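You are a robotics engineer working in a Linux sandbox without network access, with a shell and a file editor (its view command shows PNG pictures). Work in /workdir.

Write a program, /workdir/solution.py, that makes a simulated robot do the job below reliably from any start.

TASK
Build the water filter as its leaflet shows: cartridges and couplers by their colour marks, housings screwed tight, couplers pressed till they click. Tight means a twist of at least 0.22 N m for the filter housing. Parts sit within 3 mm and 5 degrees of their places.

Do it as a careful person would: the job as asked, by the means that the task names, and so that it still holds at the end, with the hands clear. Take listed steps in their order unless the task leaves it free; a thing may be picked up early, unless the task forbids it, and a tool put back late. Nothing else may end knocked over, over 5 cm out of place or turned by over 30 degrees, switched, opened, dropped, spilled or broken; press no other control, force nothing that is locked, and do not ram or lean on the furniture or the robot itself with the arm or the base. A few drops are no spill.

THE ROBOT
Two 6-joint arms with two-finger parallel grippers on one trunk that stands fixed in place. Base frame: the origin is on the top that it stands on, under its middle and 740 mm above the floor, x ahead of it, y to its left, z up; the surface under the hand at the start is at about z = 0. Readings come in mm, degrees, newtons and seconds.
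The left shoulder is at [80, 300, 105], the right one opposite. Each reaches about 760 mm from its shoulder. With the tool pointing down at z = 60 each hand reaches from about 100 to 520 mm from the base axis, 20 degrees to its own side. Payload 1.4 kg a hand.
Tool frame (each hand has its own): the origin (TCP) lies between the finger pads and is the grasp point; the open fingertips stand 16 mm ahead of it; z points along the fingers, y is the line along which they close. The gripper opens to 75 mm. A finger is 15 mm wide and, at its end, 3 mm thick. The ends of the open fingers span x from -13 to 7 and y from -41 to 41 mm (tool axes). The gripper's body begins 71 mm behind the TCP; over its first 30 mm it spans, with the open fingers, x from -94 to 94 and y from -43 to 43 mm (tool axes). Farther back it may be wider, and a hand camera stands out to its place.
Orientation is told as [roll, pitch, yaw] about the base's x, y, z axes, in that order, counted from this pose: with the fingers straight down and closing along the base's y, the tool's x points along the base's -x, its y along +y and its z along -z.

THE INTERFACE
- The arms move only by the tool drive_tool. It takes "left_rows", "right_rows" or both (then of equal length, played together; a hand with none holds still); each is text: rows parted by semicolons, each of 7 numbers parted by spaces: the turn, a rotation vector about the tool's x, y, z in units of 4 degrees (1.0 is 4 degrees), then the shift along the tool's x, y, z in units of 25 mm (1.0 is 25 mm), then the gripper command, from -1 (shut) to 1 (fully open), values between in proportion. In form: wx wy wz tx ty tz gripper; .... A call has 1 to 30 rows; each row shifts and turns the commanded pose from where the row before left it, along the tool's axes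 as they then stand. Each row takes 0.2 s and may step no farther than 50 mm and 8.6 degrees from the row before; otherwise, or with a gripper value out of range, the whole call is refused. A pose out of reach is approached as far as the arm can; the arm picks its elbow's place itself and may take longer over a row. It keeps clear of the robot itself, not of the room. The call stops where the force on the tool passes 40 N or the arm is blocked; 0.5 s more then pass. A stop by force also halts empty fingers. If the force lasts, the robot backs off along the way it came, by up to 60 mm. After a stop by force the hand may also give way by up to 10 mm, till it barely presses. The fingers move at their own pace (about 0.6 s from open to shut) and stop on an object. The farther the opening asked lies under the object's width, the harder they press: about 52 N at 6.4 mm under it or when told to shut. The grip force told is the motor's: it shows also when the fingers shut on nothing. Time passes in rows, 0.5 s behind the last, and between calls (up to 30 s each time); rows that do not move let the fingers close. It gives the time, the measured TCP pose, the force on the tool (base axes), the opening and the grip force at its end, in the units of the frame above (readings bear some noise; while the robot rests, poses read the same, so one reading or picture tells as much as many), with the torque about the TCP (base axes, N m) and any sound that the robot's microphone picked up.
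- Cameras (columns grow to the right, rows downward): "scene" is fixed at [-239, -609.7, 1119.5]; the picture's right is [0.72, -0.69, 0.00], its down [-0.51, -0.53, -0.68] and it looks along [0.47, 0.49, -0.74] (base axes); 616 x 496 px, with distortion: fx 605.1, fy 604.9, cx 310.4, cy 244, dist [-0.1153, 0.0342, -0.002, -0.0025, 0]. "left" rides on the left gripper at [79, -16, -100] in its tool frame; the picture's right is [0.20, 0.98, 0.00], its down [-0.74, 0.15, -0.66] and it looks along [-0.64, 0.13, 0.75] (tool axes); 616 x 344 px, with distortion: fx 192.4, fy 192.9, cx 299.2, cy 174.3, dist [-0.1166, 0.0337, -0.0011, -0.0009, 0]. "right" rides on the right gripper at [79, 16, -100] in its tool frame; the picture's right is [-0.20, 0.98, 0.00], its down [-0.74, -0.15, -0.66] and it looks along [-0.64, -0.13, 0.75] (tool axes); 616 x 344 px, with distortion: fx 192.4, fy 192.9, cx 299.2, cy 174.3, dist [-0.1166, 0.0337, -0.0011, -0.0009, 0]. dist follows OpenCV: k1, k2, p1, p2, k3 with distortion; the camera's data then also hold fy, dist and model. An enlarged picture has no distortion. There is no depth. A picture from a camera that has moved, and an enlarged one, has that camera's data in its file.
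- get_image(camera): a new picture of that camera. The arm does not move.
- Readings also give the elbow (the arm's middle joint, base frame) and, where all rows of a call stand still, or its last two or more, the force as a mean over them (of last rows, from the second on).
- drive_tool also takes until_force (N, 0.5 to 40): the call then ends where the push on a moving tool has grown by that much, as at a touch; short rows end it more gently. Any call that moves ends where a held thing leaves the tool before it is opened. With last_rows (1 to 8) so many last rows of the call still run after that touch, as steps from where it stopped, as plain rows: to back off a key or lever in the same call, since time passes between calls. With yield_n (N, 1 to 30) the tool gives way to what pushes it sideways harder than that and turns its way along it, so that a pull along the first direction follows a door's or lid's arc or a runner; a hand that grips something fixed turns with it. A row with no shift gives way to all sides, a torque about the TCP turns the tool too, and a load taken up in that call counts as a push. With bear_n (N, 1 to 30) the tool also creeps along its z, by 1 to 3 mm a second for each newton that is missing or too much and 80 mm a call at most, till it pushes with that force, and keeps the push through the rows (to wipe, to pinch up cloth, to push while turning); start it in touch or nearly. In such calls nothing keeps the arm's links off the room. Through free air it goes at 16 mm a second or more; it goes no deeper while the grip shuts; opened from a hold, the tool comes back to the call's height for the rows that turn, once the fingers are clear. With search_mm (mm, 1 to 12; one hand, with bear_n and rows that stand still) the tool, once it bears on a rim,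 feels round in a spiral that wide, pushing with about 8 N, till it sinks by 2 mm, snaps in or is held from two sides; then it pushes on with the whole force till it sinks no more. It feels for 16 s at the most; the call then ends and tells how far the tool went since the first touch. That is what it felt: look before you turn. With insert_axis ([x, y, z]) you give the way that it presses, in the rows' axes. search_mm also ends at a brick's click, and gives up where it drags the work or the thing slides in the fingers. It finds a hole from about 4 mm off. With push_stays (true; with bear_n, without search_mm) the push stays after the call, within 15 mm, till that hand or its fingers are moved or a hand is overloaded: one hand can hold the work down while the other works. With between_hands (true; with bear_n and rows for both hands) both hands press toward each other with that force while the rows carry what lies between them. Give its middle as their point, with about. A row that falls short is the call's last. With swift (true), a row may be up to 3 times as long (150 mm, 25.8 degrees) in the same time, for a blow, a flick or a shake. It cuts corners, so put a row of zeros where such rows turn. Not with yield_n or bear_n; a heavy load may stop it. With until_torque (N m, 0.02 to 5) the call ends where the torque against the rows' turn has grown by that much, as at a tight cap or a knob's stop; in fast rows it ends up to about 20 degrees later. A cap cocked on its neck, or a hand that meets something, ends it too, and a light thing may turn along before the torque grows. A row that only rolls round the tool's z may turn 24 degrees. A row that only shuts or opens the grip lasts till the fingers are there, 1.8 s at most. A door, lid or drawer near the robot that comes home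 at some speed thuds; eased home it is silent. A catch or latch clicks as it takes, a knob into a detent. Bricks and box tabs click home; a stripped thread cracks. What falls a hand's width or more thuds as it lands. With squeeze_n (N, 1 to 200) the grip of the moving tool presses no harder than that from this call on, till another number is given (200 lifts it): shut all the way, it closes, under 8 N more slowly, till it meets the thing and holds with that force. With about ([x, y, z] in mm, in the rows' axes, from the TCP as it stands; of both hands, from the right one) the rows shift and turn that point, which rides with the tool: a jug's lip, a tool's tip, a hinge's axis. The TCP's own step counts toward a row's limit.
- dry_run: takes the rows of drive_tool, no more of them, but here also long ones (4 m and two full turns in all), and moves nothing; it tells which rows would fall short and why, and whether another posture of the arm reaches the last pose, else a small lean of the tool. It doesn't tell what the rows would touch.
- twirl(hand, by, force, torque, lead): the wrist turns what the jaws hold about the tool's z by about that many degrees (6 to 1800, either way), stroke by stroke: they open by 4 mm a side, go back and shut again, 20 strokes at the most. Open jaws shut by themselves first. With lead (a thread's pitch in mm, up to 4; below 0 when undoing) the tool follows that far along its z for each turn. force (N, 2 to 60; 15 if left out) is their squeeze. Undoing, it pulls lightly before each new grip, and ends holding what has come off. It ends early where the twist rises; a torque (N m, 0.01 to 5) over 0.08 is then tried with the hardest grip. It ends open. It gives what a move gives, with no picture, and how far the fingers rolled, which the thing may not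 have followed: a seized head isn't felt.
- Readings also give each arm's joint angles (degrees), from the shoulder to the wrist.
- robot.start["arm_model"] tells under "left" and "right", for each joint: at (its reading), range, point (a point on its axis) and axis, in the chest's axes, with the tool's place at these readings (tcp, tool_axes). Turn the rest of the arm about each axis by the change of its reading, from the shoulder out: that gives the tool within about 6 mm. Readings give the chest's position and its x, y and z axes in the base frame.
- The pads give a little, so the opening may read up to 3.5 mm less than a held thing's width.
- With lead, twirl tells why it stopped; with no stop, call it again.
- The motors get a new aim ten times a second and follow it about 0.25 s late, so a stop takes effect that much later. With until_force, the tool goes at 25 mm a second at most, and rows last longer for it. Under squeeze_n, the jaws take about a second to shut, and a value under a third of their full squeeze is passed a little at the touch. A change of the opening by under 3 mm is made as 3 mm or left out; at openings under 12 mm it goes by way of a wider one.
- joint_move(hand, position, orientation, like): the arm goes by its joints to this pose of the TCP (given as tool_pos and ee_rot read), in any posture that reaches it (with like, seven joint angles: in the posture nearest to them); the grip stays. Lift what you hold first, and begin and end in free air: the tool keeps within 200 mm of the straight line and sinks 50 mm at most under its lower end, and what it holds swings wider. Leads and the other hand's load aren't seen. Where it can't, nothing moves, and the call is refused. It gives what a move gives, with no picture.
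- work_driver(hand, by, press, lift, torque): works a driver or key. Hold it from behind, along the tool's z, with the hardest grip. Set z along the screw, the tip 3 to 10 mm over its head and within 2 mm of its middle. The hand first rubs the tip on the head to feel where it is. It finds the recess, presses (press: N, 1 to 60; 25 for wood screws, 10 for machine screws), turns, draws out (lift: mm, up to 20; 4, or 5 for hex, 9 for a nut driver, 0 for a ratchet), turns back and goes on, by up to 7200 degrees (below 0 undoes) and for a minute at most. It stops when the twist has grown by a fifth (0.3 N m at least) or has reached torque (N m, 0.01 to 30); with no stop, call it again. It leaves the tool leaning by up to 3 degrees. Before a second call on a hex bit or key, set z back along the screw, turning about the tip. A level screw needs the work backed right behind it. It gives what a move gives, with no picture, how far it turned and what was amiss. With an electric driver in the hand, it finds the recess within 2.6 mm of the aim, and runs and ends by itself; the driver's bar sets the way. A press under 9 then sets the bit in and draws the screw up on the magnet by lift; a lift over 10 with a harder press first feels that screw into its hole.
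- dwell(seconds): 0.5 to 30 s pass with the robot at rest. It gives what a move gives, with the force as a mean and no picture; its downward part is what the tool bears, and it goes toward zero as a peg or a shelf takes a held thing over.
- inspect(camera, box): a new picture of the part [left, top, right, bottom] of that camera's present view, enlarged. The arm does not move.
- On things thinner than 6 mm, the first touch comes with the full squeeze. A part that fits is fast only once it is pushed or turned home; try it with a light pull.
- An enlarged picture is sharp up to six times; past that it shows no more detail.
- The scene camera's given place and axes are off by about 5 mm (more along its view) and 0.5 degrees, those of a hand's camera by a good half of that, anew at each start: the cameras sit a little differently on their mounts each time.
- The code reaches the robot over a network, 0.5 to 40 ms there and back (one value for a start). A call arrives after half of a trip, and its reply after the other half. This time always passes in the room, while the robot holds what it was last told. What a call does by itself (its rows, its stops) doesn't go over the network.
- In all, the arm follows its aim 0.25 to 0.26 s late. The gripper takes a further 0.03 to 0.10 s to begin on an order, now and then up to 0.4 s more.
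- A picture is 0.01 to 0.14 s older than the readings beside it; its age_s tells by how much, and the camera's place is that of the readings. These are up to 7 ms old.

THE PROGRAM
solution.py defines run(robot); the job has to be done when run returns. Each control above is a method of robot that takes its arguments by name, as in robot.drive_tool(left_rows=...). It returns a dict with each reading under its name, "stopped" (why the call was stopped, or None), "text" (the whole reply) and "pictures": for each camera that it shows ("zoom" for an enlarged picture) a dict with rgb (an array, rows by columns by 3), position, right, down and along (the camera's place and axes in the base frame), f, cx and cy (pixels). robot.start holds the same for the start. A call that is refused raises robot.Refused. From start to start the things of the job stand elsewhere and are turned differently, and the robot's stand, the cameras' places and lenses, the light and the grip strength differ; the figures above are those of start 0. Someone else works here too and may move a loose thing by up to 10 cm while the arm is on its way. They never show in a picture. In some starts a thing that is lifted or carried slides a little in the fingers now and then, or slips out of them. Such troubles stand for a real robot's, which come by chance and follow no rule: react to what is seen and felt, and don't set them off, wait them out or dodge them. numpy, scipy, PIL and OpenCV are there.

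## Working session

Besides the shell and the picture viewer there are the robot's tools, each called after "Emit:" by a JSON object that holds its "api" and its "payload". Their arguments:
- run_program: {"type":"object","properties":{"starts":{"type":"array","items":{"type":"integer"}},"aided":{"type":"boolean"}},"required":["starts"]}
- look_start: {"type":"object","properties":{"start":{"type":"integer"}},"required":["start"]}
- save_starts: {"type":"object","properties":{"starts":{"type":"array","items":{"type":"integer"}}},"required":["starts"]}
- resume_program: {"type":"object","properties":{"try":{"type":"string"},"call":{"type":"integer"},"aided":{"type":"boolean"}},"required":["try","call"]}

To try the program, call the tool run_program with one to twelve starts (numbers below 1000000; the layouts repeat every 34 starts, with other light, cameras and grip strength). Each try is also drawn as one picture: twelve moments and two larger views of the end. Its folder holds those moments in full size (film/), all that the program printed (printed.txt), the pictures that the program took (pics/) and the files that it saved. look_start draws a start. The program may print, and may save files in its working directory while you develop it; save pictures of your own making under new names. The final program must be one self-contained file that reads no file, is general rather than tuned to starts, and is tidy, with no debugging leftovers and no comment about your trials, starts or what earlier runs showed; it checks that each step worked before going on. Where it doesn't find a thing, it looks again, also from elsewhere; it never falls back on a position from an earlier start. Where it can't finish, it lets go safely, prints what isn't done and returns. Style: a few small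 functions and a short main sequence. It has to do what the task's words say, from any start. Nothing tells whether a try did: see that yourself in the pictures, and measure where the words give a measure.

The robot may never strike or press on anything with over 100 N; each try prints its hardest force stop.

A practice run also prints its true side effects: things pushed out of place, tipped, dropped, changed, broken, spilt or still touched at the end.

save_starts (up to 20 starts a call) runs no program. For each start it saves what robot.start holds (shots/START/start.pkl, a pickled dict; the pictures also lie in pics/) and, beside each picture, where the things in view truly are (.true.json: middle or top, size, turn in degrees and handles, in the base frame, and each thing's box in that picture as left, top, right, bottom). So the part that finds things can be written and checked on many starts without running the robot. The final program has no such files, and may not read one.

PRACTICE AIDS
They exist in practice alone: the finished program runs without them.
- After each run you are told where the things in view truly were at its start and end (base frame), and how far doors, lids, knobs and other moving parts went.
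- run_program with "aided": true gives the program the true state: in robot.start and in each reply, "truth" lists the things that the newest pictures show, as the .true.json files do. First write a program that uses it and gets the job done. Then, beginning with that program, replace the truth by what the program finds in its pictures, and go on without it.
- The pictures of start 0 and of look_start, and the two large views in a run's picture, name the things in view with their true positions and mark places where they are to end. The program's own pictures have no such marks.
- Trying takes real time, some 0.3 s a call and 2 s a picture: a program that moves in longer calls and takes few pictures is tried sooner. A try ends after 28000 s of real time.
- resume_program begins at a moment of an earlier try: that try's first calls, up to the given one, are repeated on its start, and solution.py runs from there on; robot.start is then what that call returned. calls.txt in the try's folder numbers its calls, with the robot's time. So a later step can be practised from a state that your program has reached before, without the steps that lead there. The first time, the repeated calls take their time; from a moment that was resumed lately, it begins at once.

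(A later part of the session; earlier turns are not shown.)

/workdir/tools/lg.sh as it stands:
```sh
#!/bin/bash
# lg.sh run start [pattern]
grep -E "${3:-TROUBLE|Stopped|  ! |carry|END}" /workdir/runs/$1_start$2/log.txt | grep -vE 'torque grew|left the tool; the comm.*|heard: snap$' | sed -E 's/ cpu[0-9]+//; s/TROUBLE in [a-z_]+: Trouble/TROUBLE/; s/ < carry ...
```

Emit:
{"api": "run_program", "payload": {"starts": [75,98,100,38,42,45,69,71,74,89,91,101]}}

```text
start 75: the program ran to its end; ended at 2213 s after 1258 calls; force stops 0; side effects: none; picture: runs/053_start75/film.png
truly, at the start (base frame, mm): filter base middle [404.0, 10.0, 38.0], turned -90.0 degrees; seal ring middle [274.0, 95.0, 23.0], turned -90.0 degrees; sediment cartridge middle [451.0, 287.0, 57.0], turned -153.0 degrees; seal ring middle [274.0, 10.0, 23.0], turned -90.0 degrees; carbon cartridge middle [607.0, 297.0, 18.0], turned 91.0 degrees; resin cartridge middle [263.0, 232.0, 57.0], turned 150.0 degrees; filter housing middle [531.0, -267.0, 37.0], turned -48.0 degrees; filter housing middle [466.0, -369.0, 38.0], turned 141.0 degrees; filter housing middle [339.0, -283.0, 38.0], turned -55.0 degrees; outlet coupler middle [274.0, 180.0, 36.0], turned -90.0 degrees; water filter board middle [379.0, 10.0, 12.0], turned -90.0 degrees; water filter leaflet middle [649.0, 10.0, 133.0], turned -90.0 degrees
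truly, at the end (base frame, mm): filter base middle [404.0, 10.0, 38.0], turned -90.0 degrees; seal ring middle [404.0, 10.0, 42.0], turned -139.0 degrees; sediment cartridge middle [403.0, 95.0, 89.0], turned 176.0 degrees; carbon cartridge middle [404.0, 10.0, 89.0], turned 22.0 degrees; seal ring middle [404.0, -74.0, 42.0], turned -52.0 degrees; resin cartridge middle [404.0, -74.0, 89.0], turned 61.0 degrees; filter housing middle [404.0, 10.0, 108.0], turned 131.0 degrees; filter housing middle [404.0, 95.0, 108.0], turned -123.0 degrees; filter housing middle [404.0, -75.0, 108.0], turned -132.0 degrees; inlet coupler middle [404.0, 158.0, 72.0], turned 101.0 degrees; outlet coupler middle [404.0, -138.0, 72.0], turned -118.0 degrees

start 98: the program ran to its end; ended at 1810 s after 1082 calls; force stops 0; side effects: none; picture: runs/053_start98/film.png
truly, at the start (base frame, mm): filter base middle [404.0, 10.0, 38.0], turned -90.0 degrees; seal ring middle [274.0, 95.0, 23.0], turned -90.0 degrees; sediment cartridge middle [389.0, 265.0, 57.0], turned -91.0 degrees; seal ring middle [274.0, 10.0, 23.0], turned -90.0 degrees; carbon cartridge middle [506.0, 292.0, 57.0], turned 44.0 degrees; seal ring middle [274.0, -75.0, 23.0], turned -90.0 degrees; resin cartridge middle [214.0, 211.0, 57.0], turned 95.0 degrees; filter housing middle [549.0, -268.0, 36.0], turned -102.0 degrees; filter housing middle [403.0, -374.0, 38.0], turned -99.0 degrees; filter housing middle [332.0, -261.0, 38.0], turned 10.0 degrees; inlet coupler middle [237.0, -169.0, 21.0], turned 99.0 degrees; outlet coupler middle [198.0, 139.0, 14.0], turned -157.0 degrees; water filter board middle [379.0, 10.0, 12.0], turned -90.0 degrees; water filter leaflet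 middle [649.0, 10.0, 133.0], turned -90.0 degrees
truly, at the end (base frame, mm): filter base middle [404.0, 10.0, 38.0], turned -90.0 degrees; seal ring middle [405.0, 9.0, 42.0], turned 60.0 degrees; sediment cartridge middle [404.0, 94.0, 89.0], turned -121.0 degrees; seal ring middle [405.0, 94.0, 42.0], turned 57.0 degrees; carbon cartridge middle [403.0, 10.0, 89.0], turned -46.0 degrees; seal ring middle [406.0, -75.0, 42.0], turned 120.0 degrees; resin cartridge middle [403.0, -75.0, 89.0], turned 51.0 degrees; filter housing middle [404.0, 95.0, 108.0], turned 146.0 degrees; filter housing middle [404.0, 10.0, 108.0], turned -140.0 degrees; filter housing middle [404.0, -75.0, 108.0], turned -87.0 degrees; inlet coupler middle [405.0, 158.0, 72.0], turned 112.0 degrees; outlet coupler middle [404.0, -138.0, 72.0], turned -91.0 degrees

start 100: the program ran to its end; ended at 1747 s after 1010 calls; force stops 0; side effects: none; picture: runs/053_start100/film.png
truly, at the start (base frame, mm): filter base middle [379.0, 101.0, 38.0], turned -87.0 degrees; seal ring middle [244.0, 179.0, 23.0], turned -87.0 degrees; sediment cartridge middle [372.0, 332.0, 57.0], turned -166.0 degrees; seal ring middle [249.0, 94.0, 23.0], turned -87.0 degrees; carbon cartridge middle [471.0, 386.0, 57.0], turned -39.0 degrees; seal ring middle [254.0, 9.0, 23.0], turned -87.0 degrees; resin cartridge middle [272.0, 291.0, 57.0], turned -140.0 degrees; filter housing middle [459.0, -162.0, 38.0], turned -90.0 degrees; filter housing middle [449.0, -278.0, 38.0], turned -36.0 degrees; filter housing middle [306.0, -167.0, 38.0], turned 114.0 degrees; inlet coupler middle [178.0, -139.0, 11.0], turned 168.0 degrees; outlet coupler middle [210.0, 257.0, 22.0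], turned -9.0 degrees; water filter board middle [354.0, 100.0, 12.0], turned -87.0 degrees; water filter leaflet middle [649.0, 60.0, 133.0], turned -90.0 degrees
truly, at the end (base frame, mm): filter base middle [379.0, 101.0, 38.0], turned -87.0 degrees; seal ring middle [379.0, 100.0, 42.0], turned -132.0 degrees; sediment cartridge middle [374.0, 186.0, 89.0], turned 168.0 degrees; carbon cartridge middle [378.0, 101.0, 89.0], turned -81.0 degrees; seal ring middle [385.0, 15.0, 42.0], turned 64.0 degrees; resin cartridge middle [383.0, 16.0, 89.0], turned 133.0 degrees; filter housing middle [384.0, 16.0, 108.0], turned -157.0 degrees; filter housing middle [379.0, 101.0, 108.0], turned 168.0 degrees; filter housing middle [374.0, 186.0, 108.0], turned 90.0 degrees; inlet coupler middle [371.0, 248.0, 72.0], turned 143.0 degrees; outlet coupler middle [387.0, -47.0, 72.0], turned 173.0 degrees

start 38: the program ran to its end; ended at 1912 s after 1100 calls; force stops 0; side effects: none; picture: runs/053_start38/film.png
truly, at the start (base frame, mm): filter base middle [423.0, -47.0, 37.0], turned -75.0 degrees; seal ring middle [274.0, -5.0, 23.0], turned -90.0 degrees; sediment cartridge middle [348.0, 181.0, 57.0], turned -154.0 degrees; seal ring middle [274.0, -90.0, 23.0], turned -90.0 degrees; carbon cartridge middle [452.0, 285.0, 57.0], turned -167.0 degrees; seal ring middle [274.0, -175.0, 23.0], turned -90.0 degrees; resin cartridge middle [215.0, 186.0, 57.0], turned 175.0 degrees; filter housing middle [489.0, -335.0, 74.0], turned -90.0 degrees; filter housing middle [407.0, -415.0, 38.0], turned 119.0 degrees; filter housing middle [318.0, -355.0, 38.0], turned 122.0 degrees; inlet coupler middle [176.0, -221.0, 12.0], turned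 -134.0 degrees; outlet coupler middle [199.0, 23.0, 14.0], turned -140.0 degrees; water filter board middle [379.0, -90.0, 12.0], turned -90.0 degrees; water filter leaflet middle [649.0, -90.0, 133.0], turned -90.0 degrees
truly, at the end (base frame, mm): filter base middle [423.0, -46.0, 37.0], turned -75.0 degrees; seal ring middle [402.0, 35.0, 42.0], turned 74.0 degrees; sediment cartridge middle [402.0, 36.0, 88.0], turned -140.0 degrees; seal ring middle [446.0, -128.0, 42.0], turned 103.0 degrees; carbon cartridge middle [425.0, -46.0, 88.0], turned 153.0 degrees; seal ring middle [423.0, -47.0, 42.0], turned 118.0 degrees; resin cartridge middle [446.0, -128.0, 88.0], turned 134.0 degrees; filter housing middle [425.0, -46.0, 108.0], turned -82.0 degrees; filter housing middle [403.0, 36.0, 108.0], turned -176.0 degrees; filter housing middle [447.0, -128.0, 108.0], turned -141.0 degrees; inlet coupler middle [385.0, 97.0, 71.0], turned 113.0 degrees; outlet coupler middle [462.0, -189.0, 71.0], turned -95.0 degrees

start 42: the program ran to its end; ended at 2120 s after 1250 calls; force stops 0; side effects: none; picture: runs/053_start42/film.png
truly, at the start (base frame, mm): filter base middle [388.0, 118.0, 38.0], turned -89.0 degrees; seal ring middle [256.0, 200.0, 23.0], turned -89.0 degrees; sediment cartridge middle [354.0, 353.0, 57.0], turned 88.0 degrees; seal ring middle [258.0, 115.0, 23.0], turned -89.0 degrees; carbon cartridge middle [404.0, 507.0, 57.0], turned -92.0 degrees; seal ring middle [260.0, 30.0, 23.0], turned -89.0 degrees; resin cartridge middle [200.0, 391.0, 57.0], turned 137.0 degrees; filter housing middle [407.0, -134.0, 38.0], turned 88.0 degrees; filter housing middle [372.0, -246.0, 38.0], turned -163.0 degrees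; filter housing middle [309.0, -129.0, 74.0], turned -89.0 degrees; inlet coupler middle [228.0, -88.0, 22.0], turned 53.0 degrees; outlet coupler middle [215.0, 291.0, 22.0], turned -170.0 degrees; water filter board middle [363.0, 117.0, 12.0], turned -89.0 degrees; water filter leaflet middle [652.0, 124.0, 133.0], turned -90.0 degrees; new impeller middle [239.0, -670.0, 13.0], turned -90.0 degrees
truly, at the end (base frame, mm): filter base middle [388.0, 118.0, 38.0], turned -89.0 degrees; seal ring middle [390.0, 118.0, 42.0], turned -118.0 degrees; sediment cartridge middle [386.0, 203.0, 89.0], turned 74.0 degrees; carbon cartridge middle [388.0, 118.0, 89.0], turned -165.0 degrees; seal ring middle [390.0, 32.0, 42.0], turned -148.0 degrees; resin cartridge middle [390.0, 33.0, 89.0], turned 21.0 degrees; filter housing middle [390.0, 33.0, 108.0], turned 21.0 degrees; filter housing middle [386.0, 203.0, 108.0], turned -74.0 degrees; filter housing middle [388.0, 118.0, 108.0], turned -77.0 degrees; inlet coupler middle [385.0, 266.0, 72.0], turned 137.0 degrees; outlet coupler middle [391.0, -30.0, 72.0], turned -144.0 degrees

start 45: the program ran to its end; ended at 2299 s after 1253 calls; force stops 0; side effects: none; picture: runs/053_start45/film.png
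truly, at the start (base frame, mm): filter base middle [460.0, 62.0, 37.0], turned -96.0 degrees; seal ring middle [266.0, 135.0, 23.0], turned -90.0 degrees; sediment cartridge middle [417.0, 285.0, 57.0], turned -87.0 degrees; seal ring middle [266.0, 50.0, 23.0], turned -90.0 degrees; carbon cartridge middle [531.0, 324.0, 57.0], turned 42.0 degrees; seal ring middle [266.0, -35.0, 23.0], turned -90.0 degrees; resin cartridge middle [246.0, 282.0, 57.0], turned -155.0 degrees; filter housing middle [488.0, -283.0, 38.0], turned -105.0 degrees; filter housing middle [354.0, -314.0, 38.0], turned 133.0 degrees; filter housing middle [312.0, -195.0, 74.0], turned -90.0 degrees; inlet coupler middle [283.0, -128.0, 21.0], turned -169.0 degrees; water filter board middle [371.0, 50.0, 12.0], turned -90.0 degrees; water filter leaflet middle [649.0, 10.0, 133.0], turned -90.0 degrees
truly, at the end (base frame, mm): filter base middle [461.0, 61.0, 37.0], turned -96.0 degrees; seal ring middle [461.0, 61.0, 42.0], turned 101.0 degrees; sediment cartridge middle [472.0, 145.0, 88.0], turned -86.0 degrees; seal ring middle [471.0, 144.0, 42.0], turned 87.0 degrees; carbon cartridge middle [462.0, 61.0, 88.0], turned 33.0 degrees; seal ring middle [452.0, -24.0, 42.0], turned 78.0 degrees; resin cartridge middle [453.0, -24.0, 88.0], turned -147.0 degrees; filter housing middle [454.0, -24.0, 108.0], turned -57.0 degrees; filter housing middle [472.0, 145.0, 108.0], turned 157.0 degrees; filter housing middle [463.0, 61.0, 108.0], turned -58.0 degrees; inlet coupler middle [477.0, 208.0, 71.0], turned -150.0 degrees; outlet coupler middle [446.0, -86.0, 71.0], turned -147.0 degrees

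start 69: the program ran to its end; ended at 1663 s after 974 calls; force stops 0; side effects: none; picture: runs/053_start69/film.png
truly, at the start (base frame, mm): filter base middle [419.0, 5.0, 38.0], turned 89.0 degrees; seal ring middle [265.0, 59.0, 23.0], turned -90.0 degrees; sediment cartridge middle [346.0, 308.0, 57.0], turned -20.0 degrees; seal ring middle [265.0, -26.0, 23.0], turned -90.0 degrees; carbon cartridge middle [435.0, 363.0, 57.0], turned -168.0 degrees; seal ring middle [265.0, -111.0, 23.0], turned -90.0 degrees; resin cartridge middle [309.0, 218.0, 57.0], turned -54.0 degrees; filter housing middle [481.0, -270.0, 74.0], turned -90.0 degrees; filter housing middle [449.0, -357.0, 38.0], turned -174.0 degrees; filter housing middle [295.0, -312.0, 38.0], turned 107.0 degrees; inlet coupler middle [266.0, -196.0, 36.0], turned -90.0 degrees; outlet coupler middle [242.0, 175.0, 22.0], turned -35.0 degrees; water filter board middle [370.0, -25.0, 12.0], turned -90.0 degrees; water filter leaflet middle [649.0, -40.0, 133.0], turned -90.0 degrees
truly, at the end (base frame, mm): filter base middle [418.0, 5.0, 38.0], turned 88.0 degrees; seal ring middle [422.0, 89.0, 42.0], turned 61.0 degrees; sediment cartridge middle [416.0, -80.0, 89.0], turned -52.0 degrees; seal ring middle [417.0, -80.0, 42.0], turned 114.0 degrees; carbon cartridge middle [418.0, 4.0, 89.0], turned 156.0 degrees; seal ring middle [419.0, 5.0, 42.0], turned 84.0 degrees; resin cartridge middle [420.0, 90.0, 89.0], turned -100.0 degrees; filter housing middle [418.0, 5.0, 108.0], turned -111.0 degrees; filter housing middle [421.0, 90.0, 108.0], turned -146.0 degrees; filter housing middle [416.0, -80.0, 108.0], turned -85.0 degrees; inlet coupler middle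 [414.0, -143.0, 72.0], turned -118.0 degrees; outlet coupler middle [422.0, 153.0, 72.0], turned 146.0 degrees

start 71: the program ran to its end; ended at 2217 s after 1232 calls; force stops 0; side effects: none; picture: runs/053_start71/film.png
truly, at the start (base frame, mm): filter base middle [404.0, 10.0, 38.0], turned -90.0 degrees; seal ring middle [274.0, 95.0, 23.0], turned -90.0 degrees; sediment cartridge middle [359.0, 323.0, 57.0], turned -74.0 degrees; seal ring middle [274.0, 10.0, 23.0], turned -90.0 degrees; carbon cartridge middle [469.0, 375.0, 57.0], turned 55.0 degrees; seal ring middle [274.0, -75.0, 23.0], turned -90.0 degrees; resin cartridge middle [177.0, 208.0, 48.0], turned -174.0 degrees; filter housing middle [462.0, -257.0, 38.0], turned 85.0 degrees; filter housing middle [372.0, -357.0, 38.0], turned 68.0 degrees; filter housing middle [292.0, -197.0, 38.0], turned -14.0 degrees; outlet coupler middle [192.0, 143.0, 14.0], turned 170.0 degrees; water filter board middle [379.0, 10.0, 12.0], turned -90.0 degrees; water filter leaflet middle [651.0, -26.0, 133.0], turned -90.0 degrees
truly, at the end (base frame, mm): filter base middle [404.0, 10.0, 38.0], turned -90.0 degrees; seal ring middle [405.0, 95.0, 42.0], turned -122.0 degrees; sediment cartridge middle [404.0, 95.0, 89.0], turned -119.0 degrees; seal ring middle [405.0, -74.0, 42.0], turned -41.0 degrees; carbon cartridge middle [404.0, 10.0, 89.0], turned 23.0 degrees; seal ring middle [405.0, 11.0, 42.0], turned -27.0 degrees; resin cartridge middle [403.0, -75.0, 89.0], turned 155.0 degrees; filter housing middle [404.0, -75.0, 108.0], turned 125.0 degrees; filter housing middle [404.0, 95.0, 108.0], turned -97.0 degrees; filter housing middle [404.0, 10.0, 108.0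], turned 152.0 degrees; inlet coupler middle [404.0, 158.0, 72.0], turned -163.0 degrees; outlet coupler middle [404.0, -138.0, 72.0], turned 161.0 degrees

start 74: the program ran to its end; ended at 1835 s after 1003 calls; force stops 0; side effects: none; picture: runs/053_start74/film.png
truly, at the start (base frame, mm): filter base middle [354.0, 60.0, 38.0], turned -90.0 degrees; seal ring middle [224.0, 145.0, 23.0], turned -90.0 degrees; sediment cartridge middle [343.0, 345.0, 57.0], turned -138.0 degrees; seal ring middle [224.0, 60.0, 23.0], turned -90.0 degrees; carbon cartridge middle [427.0, 393.0, 57.0], turned -147.0 degrees; seal ring middle [224.0, -25.0, 23.0], turned -90.0 degrees; resin cartridge middle [236.0, 288.0, 57.0], turned 75.0 degrees; filter housing middle [398.0, -165.0, 38.0], turned 72.0 degrees; filter housing middle [345.0, -325.0, 37.0], turned 8.0 degrees; filter housing middle [237.0, -239.0, 38.0], turned -147.0 degrees; inlet coupler middle [215.0, -150.0, 21.0], turned 45.0 degrees; outlet coupler middle [141.0, 267.0, 14.0], turned 125.0 degrees; water filter board middle [329.0, 60.0, 12.0], turned -90.0 degrees; water filter leaflet middle [599.0, 60.0, 133.0], turned -90.0 degrees
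truly, at the end (base frame, mm): filter base middle [354.0, 60.0, 38.0], turned -90.0 degrees; seal ring middle [355.0, 145.0, 42.0], turned 60.0 degrees; sediment cartridge middle [354.0, 145.0, 89.0], turned 175.0 degrees; seal ring middle [354.0, 59.0, 42.0], turned 62.0 degrees; carbon cartridge middle [353.0, 60.0, 89.0], turned 155.0 degrees; seal ring middle [353.0, -26.0, 42.0], turned 40.0 degrees; resin cartridge middle [354.0, -25.0, 89.0], turned 0.0 degrees; filter housing middle [354.0, -25.0, 108.0], turned -115.0 degrees; filter housing middle [354.0, 60.0, 108.0], turned 168.0 degrees; filter housing middle [354.0, 145.0, 108.0], turned 73.0 degrees; inlet coupler middle [354.0, 208.0, 72.0], turned -145.0 degrees; outlet coupler middle [354.0, -88.0, 72.0], turned 17.0 degrees

start 89: the program ran to its end; ended at 1856 s after 1056 calls; force stops 0; side effects: none; picture: runs/053_start89/film.png
truly, at the start (base frame, mm): filter base middle [481.0, 121.0, 37.0], turned -89.0 degrees; seal ring middle [274.0, 145.0, 23.0], turned -90.0 degrees; sediment cartridge middle [389.0, 315.0, 57.0], turned -90.0 degrees; seal ring middle [274.0, 60.0, 23.0], turned -90.0 degrees; carbon cartridge middle [438.0, 423.0, 57.0], turned -89.0 degrees; seal ring middle [274.0, -25.0, 23.0], turned -90.0 degrees; resin cartridge middle [313.0, 214.0, 57.0], turned 35.0 degrees; filter housing middle [575.0, -217.0, 29.0], turned 5.0 degrees; filter housing middle [490.0, -299.0, 38.0], turned 178.0 degrees; filter housing middle [288.0, -236.0, 38.0], turned 154.0 degrees; inlet coupler middle [257.0, -155.0, 21.0], turned -71.0 degrees; outlet coupler middle [184.0, 162.0, 13.0], turned -151.0 degrees; water filter board middle [379.0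, 60.0, 12.0], turned -90.0 degrees; water filter leaflet middle [649.0, 60.0, 133.0], turned -90.0 degrees
truly, at the end (base frame, mm): filter base middle [481.0, 122.0, 37.0], turned -90.0 degrees; seal ring middle [481.0, 122.0, 42.0], turned 75.0 degrees; sediment cartridge middle [480.0, 207.0, 87.0], turned -120.0 degrees; seal ring middle [481.0, 207.0, 41.0], turned 89.0 degrees; carbon cartridge middle [480.0, 123.0, 88.0], turned -143.0 degrees; seal ring middle [480.0, 36.0, 42.0], turned -27.0 degrees; resin cartridge middle [481.0, 38.0, 88.0], turned 23.0 degrees; filter housing middle [481.0, 38.0, 108.0], turned 164.0 degrees; filter housing middle [481.0, 123.0, 108.0], turned 123.0 degrees; filter housing middle [480.0, 208.0, 107.0], turned 105.0 degrees; inlet coupler middle [480.0, 270.0, 70.0], turned 96.0 degrees; outlet coupler middle [481.0, -26.0, 72.0], turned -175.0 degrees

start 91: the program ran to its end; ended at 1987 s after 1129 calls; force stops 0; side effects: none; picture: runs/053_start91/film.png
truly, at the start (base frame, mm): filter base middle [420.0, -52.0, 37.0], turned -97.0 degrees; seal ring middle [274.0, 95.0, 23.0], turned -90.0 degrees; sediment cartridge middle [353.0, 273.0, 57.0], turned -142.0 degrees; seal ring middle [274.0, 10.0, 23.0], turned -90.0 degrees; carbon cartridge middle [380.0, 393.0, 57.0], turned 48.0 degrees; seal ring middle [274.0, -75.0, 23.0], turned -90.0 degrees; resin cartridge middle [213.0, 233.0, 57.0], turned 167.0 degrees; filter housing middle [563.0, -253.0, 33.0], turned -10.0 degrees; filter housing middle [443.0, -318.0, 38.0], turned 84.0 degrees; filter housing middle [288.0, -286.0, 38.0], turned 31.0 degrees; inlet coupler middle [234.0, -140.0, 21.0], turned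 90.0 degrees; outlet coupler middle [205.0, 116.0, 19.0], turned 117.0 degrees; water filter board middle [379.0, 10.0, 12.0], turned -90.0 degrees; water filter leaflet middle [649.0, 10.0, 133.0], turned -90.0 degrees
truly, at the end (base frame, mm): filter base middle [420.0, -52.0, 37.0], turned -97.0 degrees; seal ring middle [430.0, 32.0, 42.0], turned 66.0 degrees; sediment cartridge middle [429.0, 32.0, 88.0], turned -147.0 degrees; seal ring middle [411.0, -136.0, 41.0], turned 110.0 degrees; carbon cartridge middle [419.0, -53.0, 88.0], turned 31.0 degrees; seal ring middle [421.0, -52.0, 42.0], turned 110.0 degrees; resin cartridge middle [410.0, -137.0, 87.0], turned 116.0 degrees; filter housing middle [410.0, -137.0, 107.0], turned -140.0 degrees; filter housing middle [430.0, 32.0, 108.0], turned 96.0 degrees; filter housing middle [420.0, -53.0, 108.0], turned -149.0 degrees; inlet coupler middle [437.0, 94.0, 72.0], turned 147.0 degrees; outlet coupler middle [402.0, -200.0, 70.0], turned 137.0 degrees

start 101: the program ran to its end; ended at 2099 s after 1246 calls; force stops 0; side effects: none; picture: runs/053_start101/film.png
truly, at the start (base frame, mm): filter base middle [438.0, 223.0, 37.0], turned 90.0 degrees; seal ring middle [224.0, 245.0, 23.0], turned -90.0 degrees; sediment cartridge middle [339.0, 488.0, 57.0], turned 54.0 degrees; seal ring middle [224.0, 160.0, 23.0], turned -90.0 degrees; carbon cartridge middle [557.0, 506.0, 18.0], turned 82.0 degrees; seal ring middle [224.0, 75.0, 23.0], turned -90.0 degrees; resin cartridge middle [206.0, 474.0, 57.0], turned 179.0 degrees; filter housing middle [473.0, -102.0, 38.0], turned 155.0 degrees; filter housing middle [315.0, -194.0, 38.0], turned -145.0 degrees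; filter housing middle [269.0, -85.0, 74.0], turned -90.0 degrees; inlet coupler middle [203.0, 4.0, 22.0], turned -150.0 degrees; outlet coupler middle [187.0, 391.0, 22.0], turned 132.0 degrees; water filter board middle [329.0, 160.0, 12.0], turned -90.0 degrees; water filter leaflet middle [599.0, 160.0, 133.0], turned -90.0 degrees; new impeller middle [189.0, -620.0, 13.0], turned -90.0 degrees
truly, at the end (base frame, mm): filter base middle [438.0, 223.0, 37.0], turned 90.0 degrees; seal ring middle [439.0, 309.0, 41.0], turned -94.0 degrees; sediment cartridge middle [437.0, 139.0, 88.0], turned -21.0 degrees; seal ring middle [440.0, 224.0, 42.0], turned -90.0 degrees; carbon cartridge middle [437.0, 224.0, 88.0], turned -114.0 degrees; seal ring middle [438.0, 138.0, 42.0], turned 74.0 degrees; resin cartridge middle [438.0, 309.0, 87.0], turned 118.0 degrees; filter housing middle [438.0, 139.0, 108.0], turned -53.0 degrees; filter housing middle [439.0, 309.0, 107.0], turned -169.0 degrees; filter housing middle [438.0, 224.0, 108.0], turned -31.0 degrees; inlet coupler middle [437.0, 76.0, 72.0], turned -90.0 degrees; outlet coupler middle [439.0, 372.0, 70.0], turned 115.0 degrees
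```

```bash
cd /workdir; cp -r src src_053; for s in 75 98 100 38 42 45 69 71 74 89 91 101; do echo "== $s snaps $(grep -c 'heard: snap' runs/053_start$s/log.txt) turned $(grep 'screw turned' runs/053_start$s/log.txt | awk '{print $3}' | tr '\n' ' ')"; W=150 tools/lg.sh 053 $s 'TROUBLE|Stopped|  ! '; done
```

```text
== 75 snaps 2 turned 731 736 729 
[573s] TROUBLE the black ring does not sit right
[1815s] TROUBLE the blue coupler is not seen in the hand < see_held < see_held < pick
== 98 snaps 2 turned 736 731 734 
 ! short left q [36.1 10.65 113.82 61.29 82.15 31.4 ] aim-q [-0.26 7.26 3.41 0.2 -1.14 -0.8 ] goal [35.82 18.81 117.48 61.16 80.99 30.51] 6
[1619s] TROUBLE the left arm was stopped: it fell short < check < settle < settle < approach < pick
== 100 snaps 2 turned 722 731 728 
== 38 snaps 2 turned 733 730 728 
[355s] TROUBLE the black ring does not sit right
== 42 snaps 2 turned 733 735 732 
[1241s] TROUBLE the white housing cannot be put there as it is held < cheapest < best_pose
 ! short right q [26.11 25.23 77.26 58.01 30.6 105.11] aim-q [0.57 5.32 3.28 0.47 12.98 -0.99] goal [26.83 30.72 80.77 58.48 44.44 104.06] 22
[1349s] TROUBLE the right arm was stopped: it fell short < check < slip_on
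 ! short right q [43.24 -10.11 152.5 -20.67 126.53 19.69] aim-q [0.09 3.56 2.36 -5.81 2.27 2.81] goal [43.31 -6.17 154.94 -26.31 129.04 22.83] 9
[1695s] TROUBLE the blue coupler is not seen in the hand < see_held < see_held < pick
== 45 snaps 2 turned 739 733 733 
[2078s] TROUBLE the red coupler cannot be put there as it is held < cheapest < best_pose < put_down
== 69 snaps 2 turned 733 733 730 
== 71 snaps 2 turned 731 731 729 
== 74 snaps 2 turned 735 723 729 
== 89 snaps 2 turned 730 725 736 
== 91 snaps 2 turned 730 722 729 
== 101 snaps 2 turned 728 726 727 
[631s] TROUBLE the black cartridge cannot be lined up < align < slip_on
```

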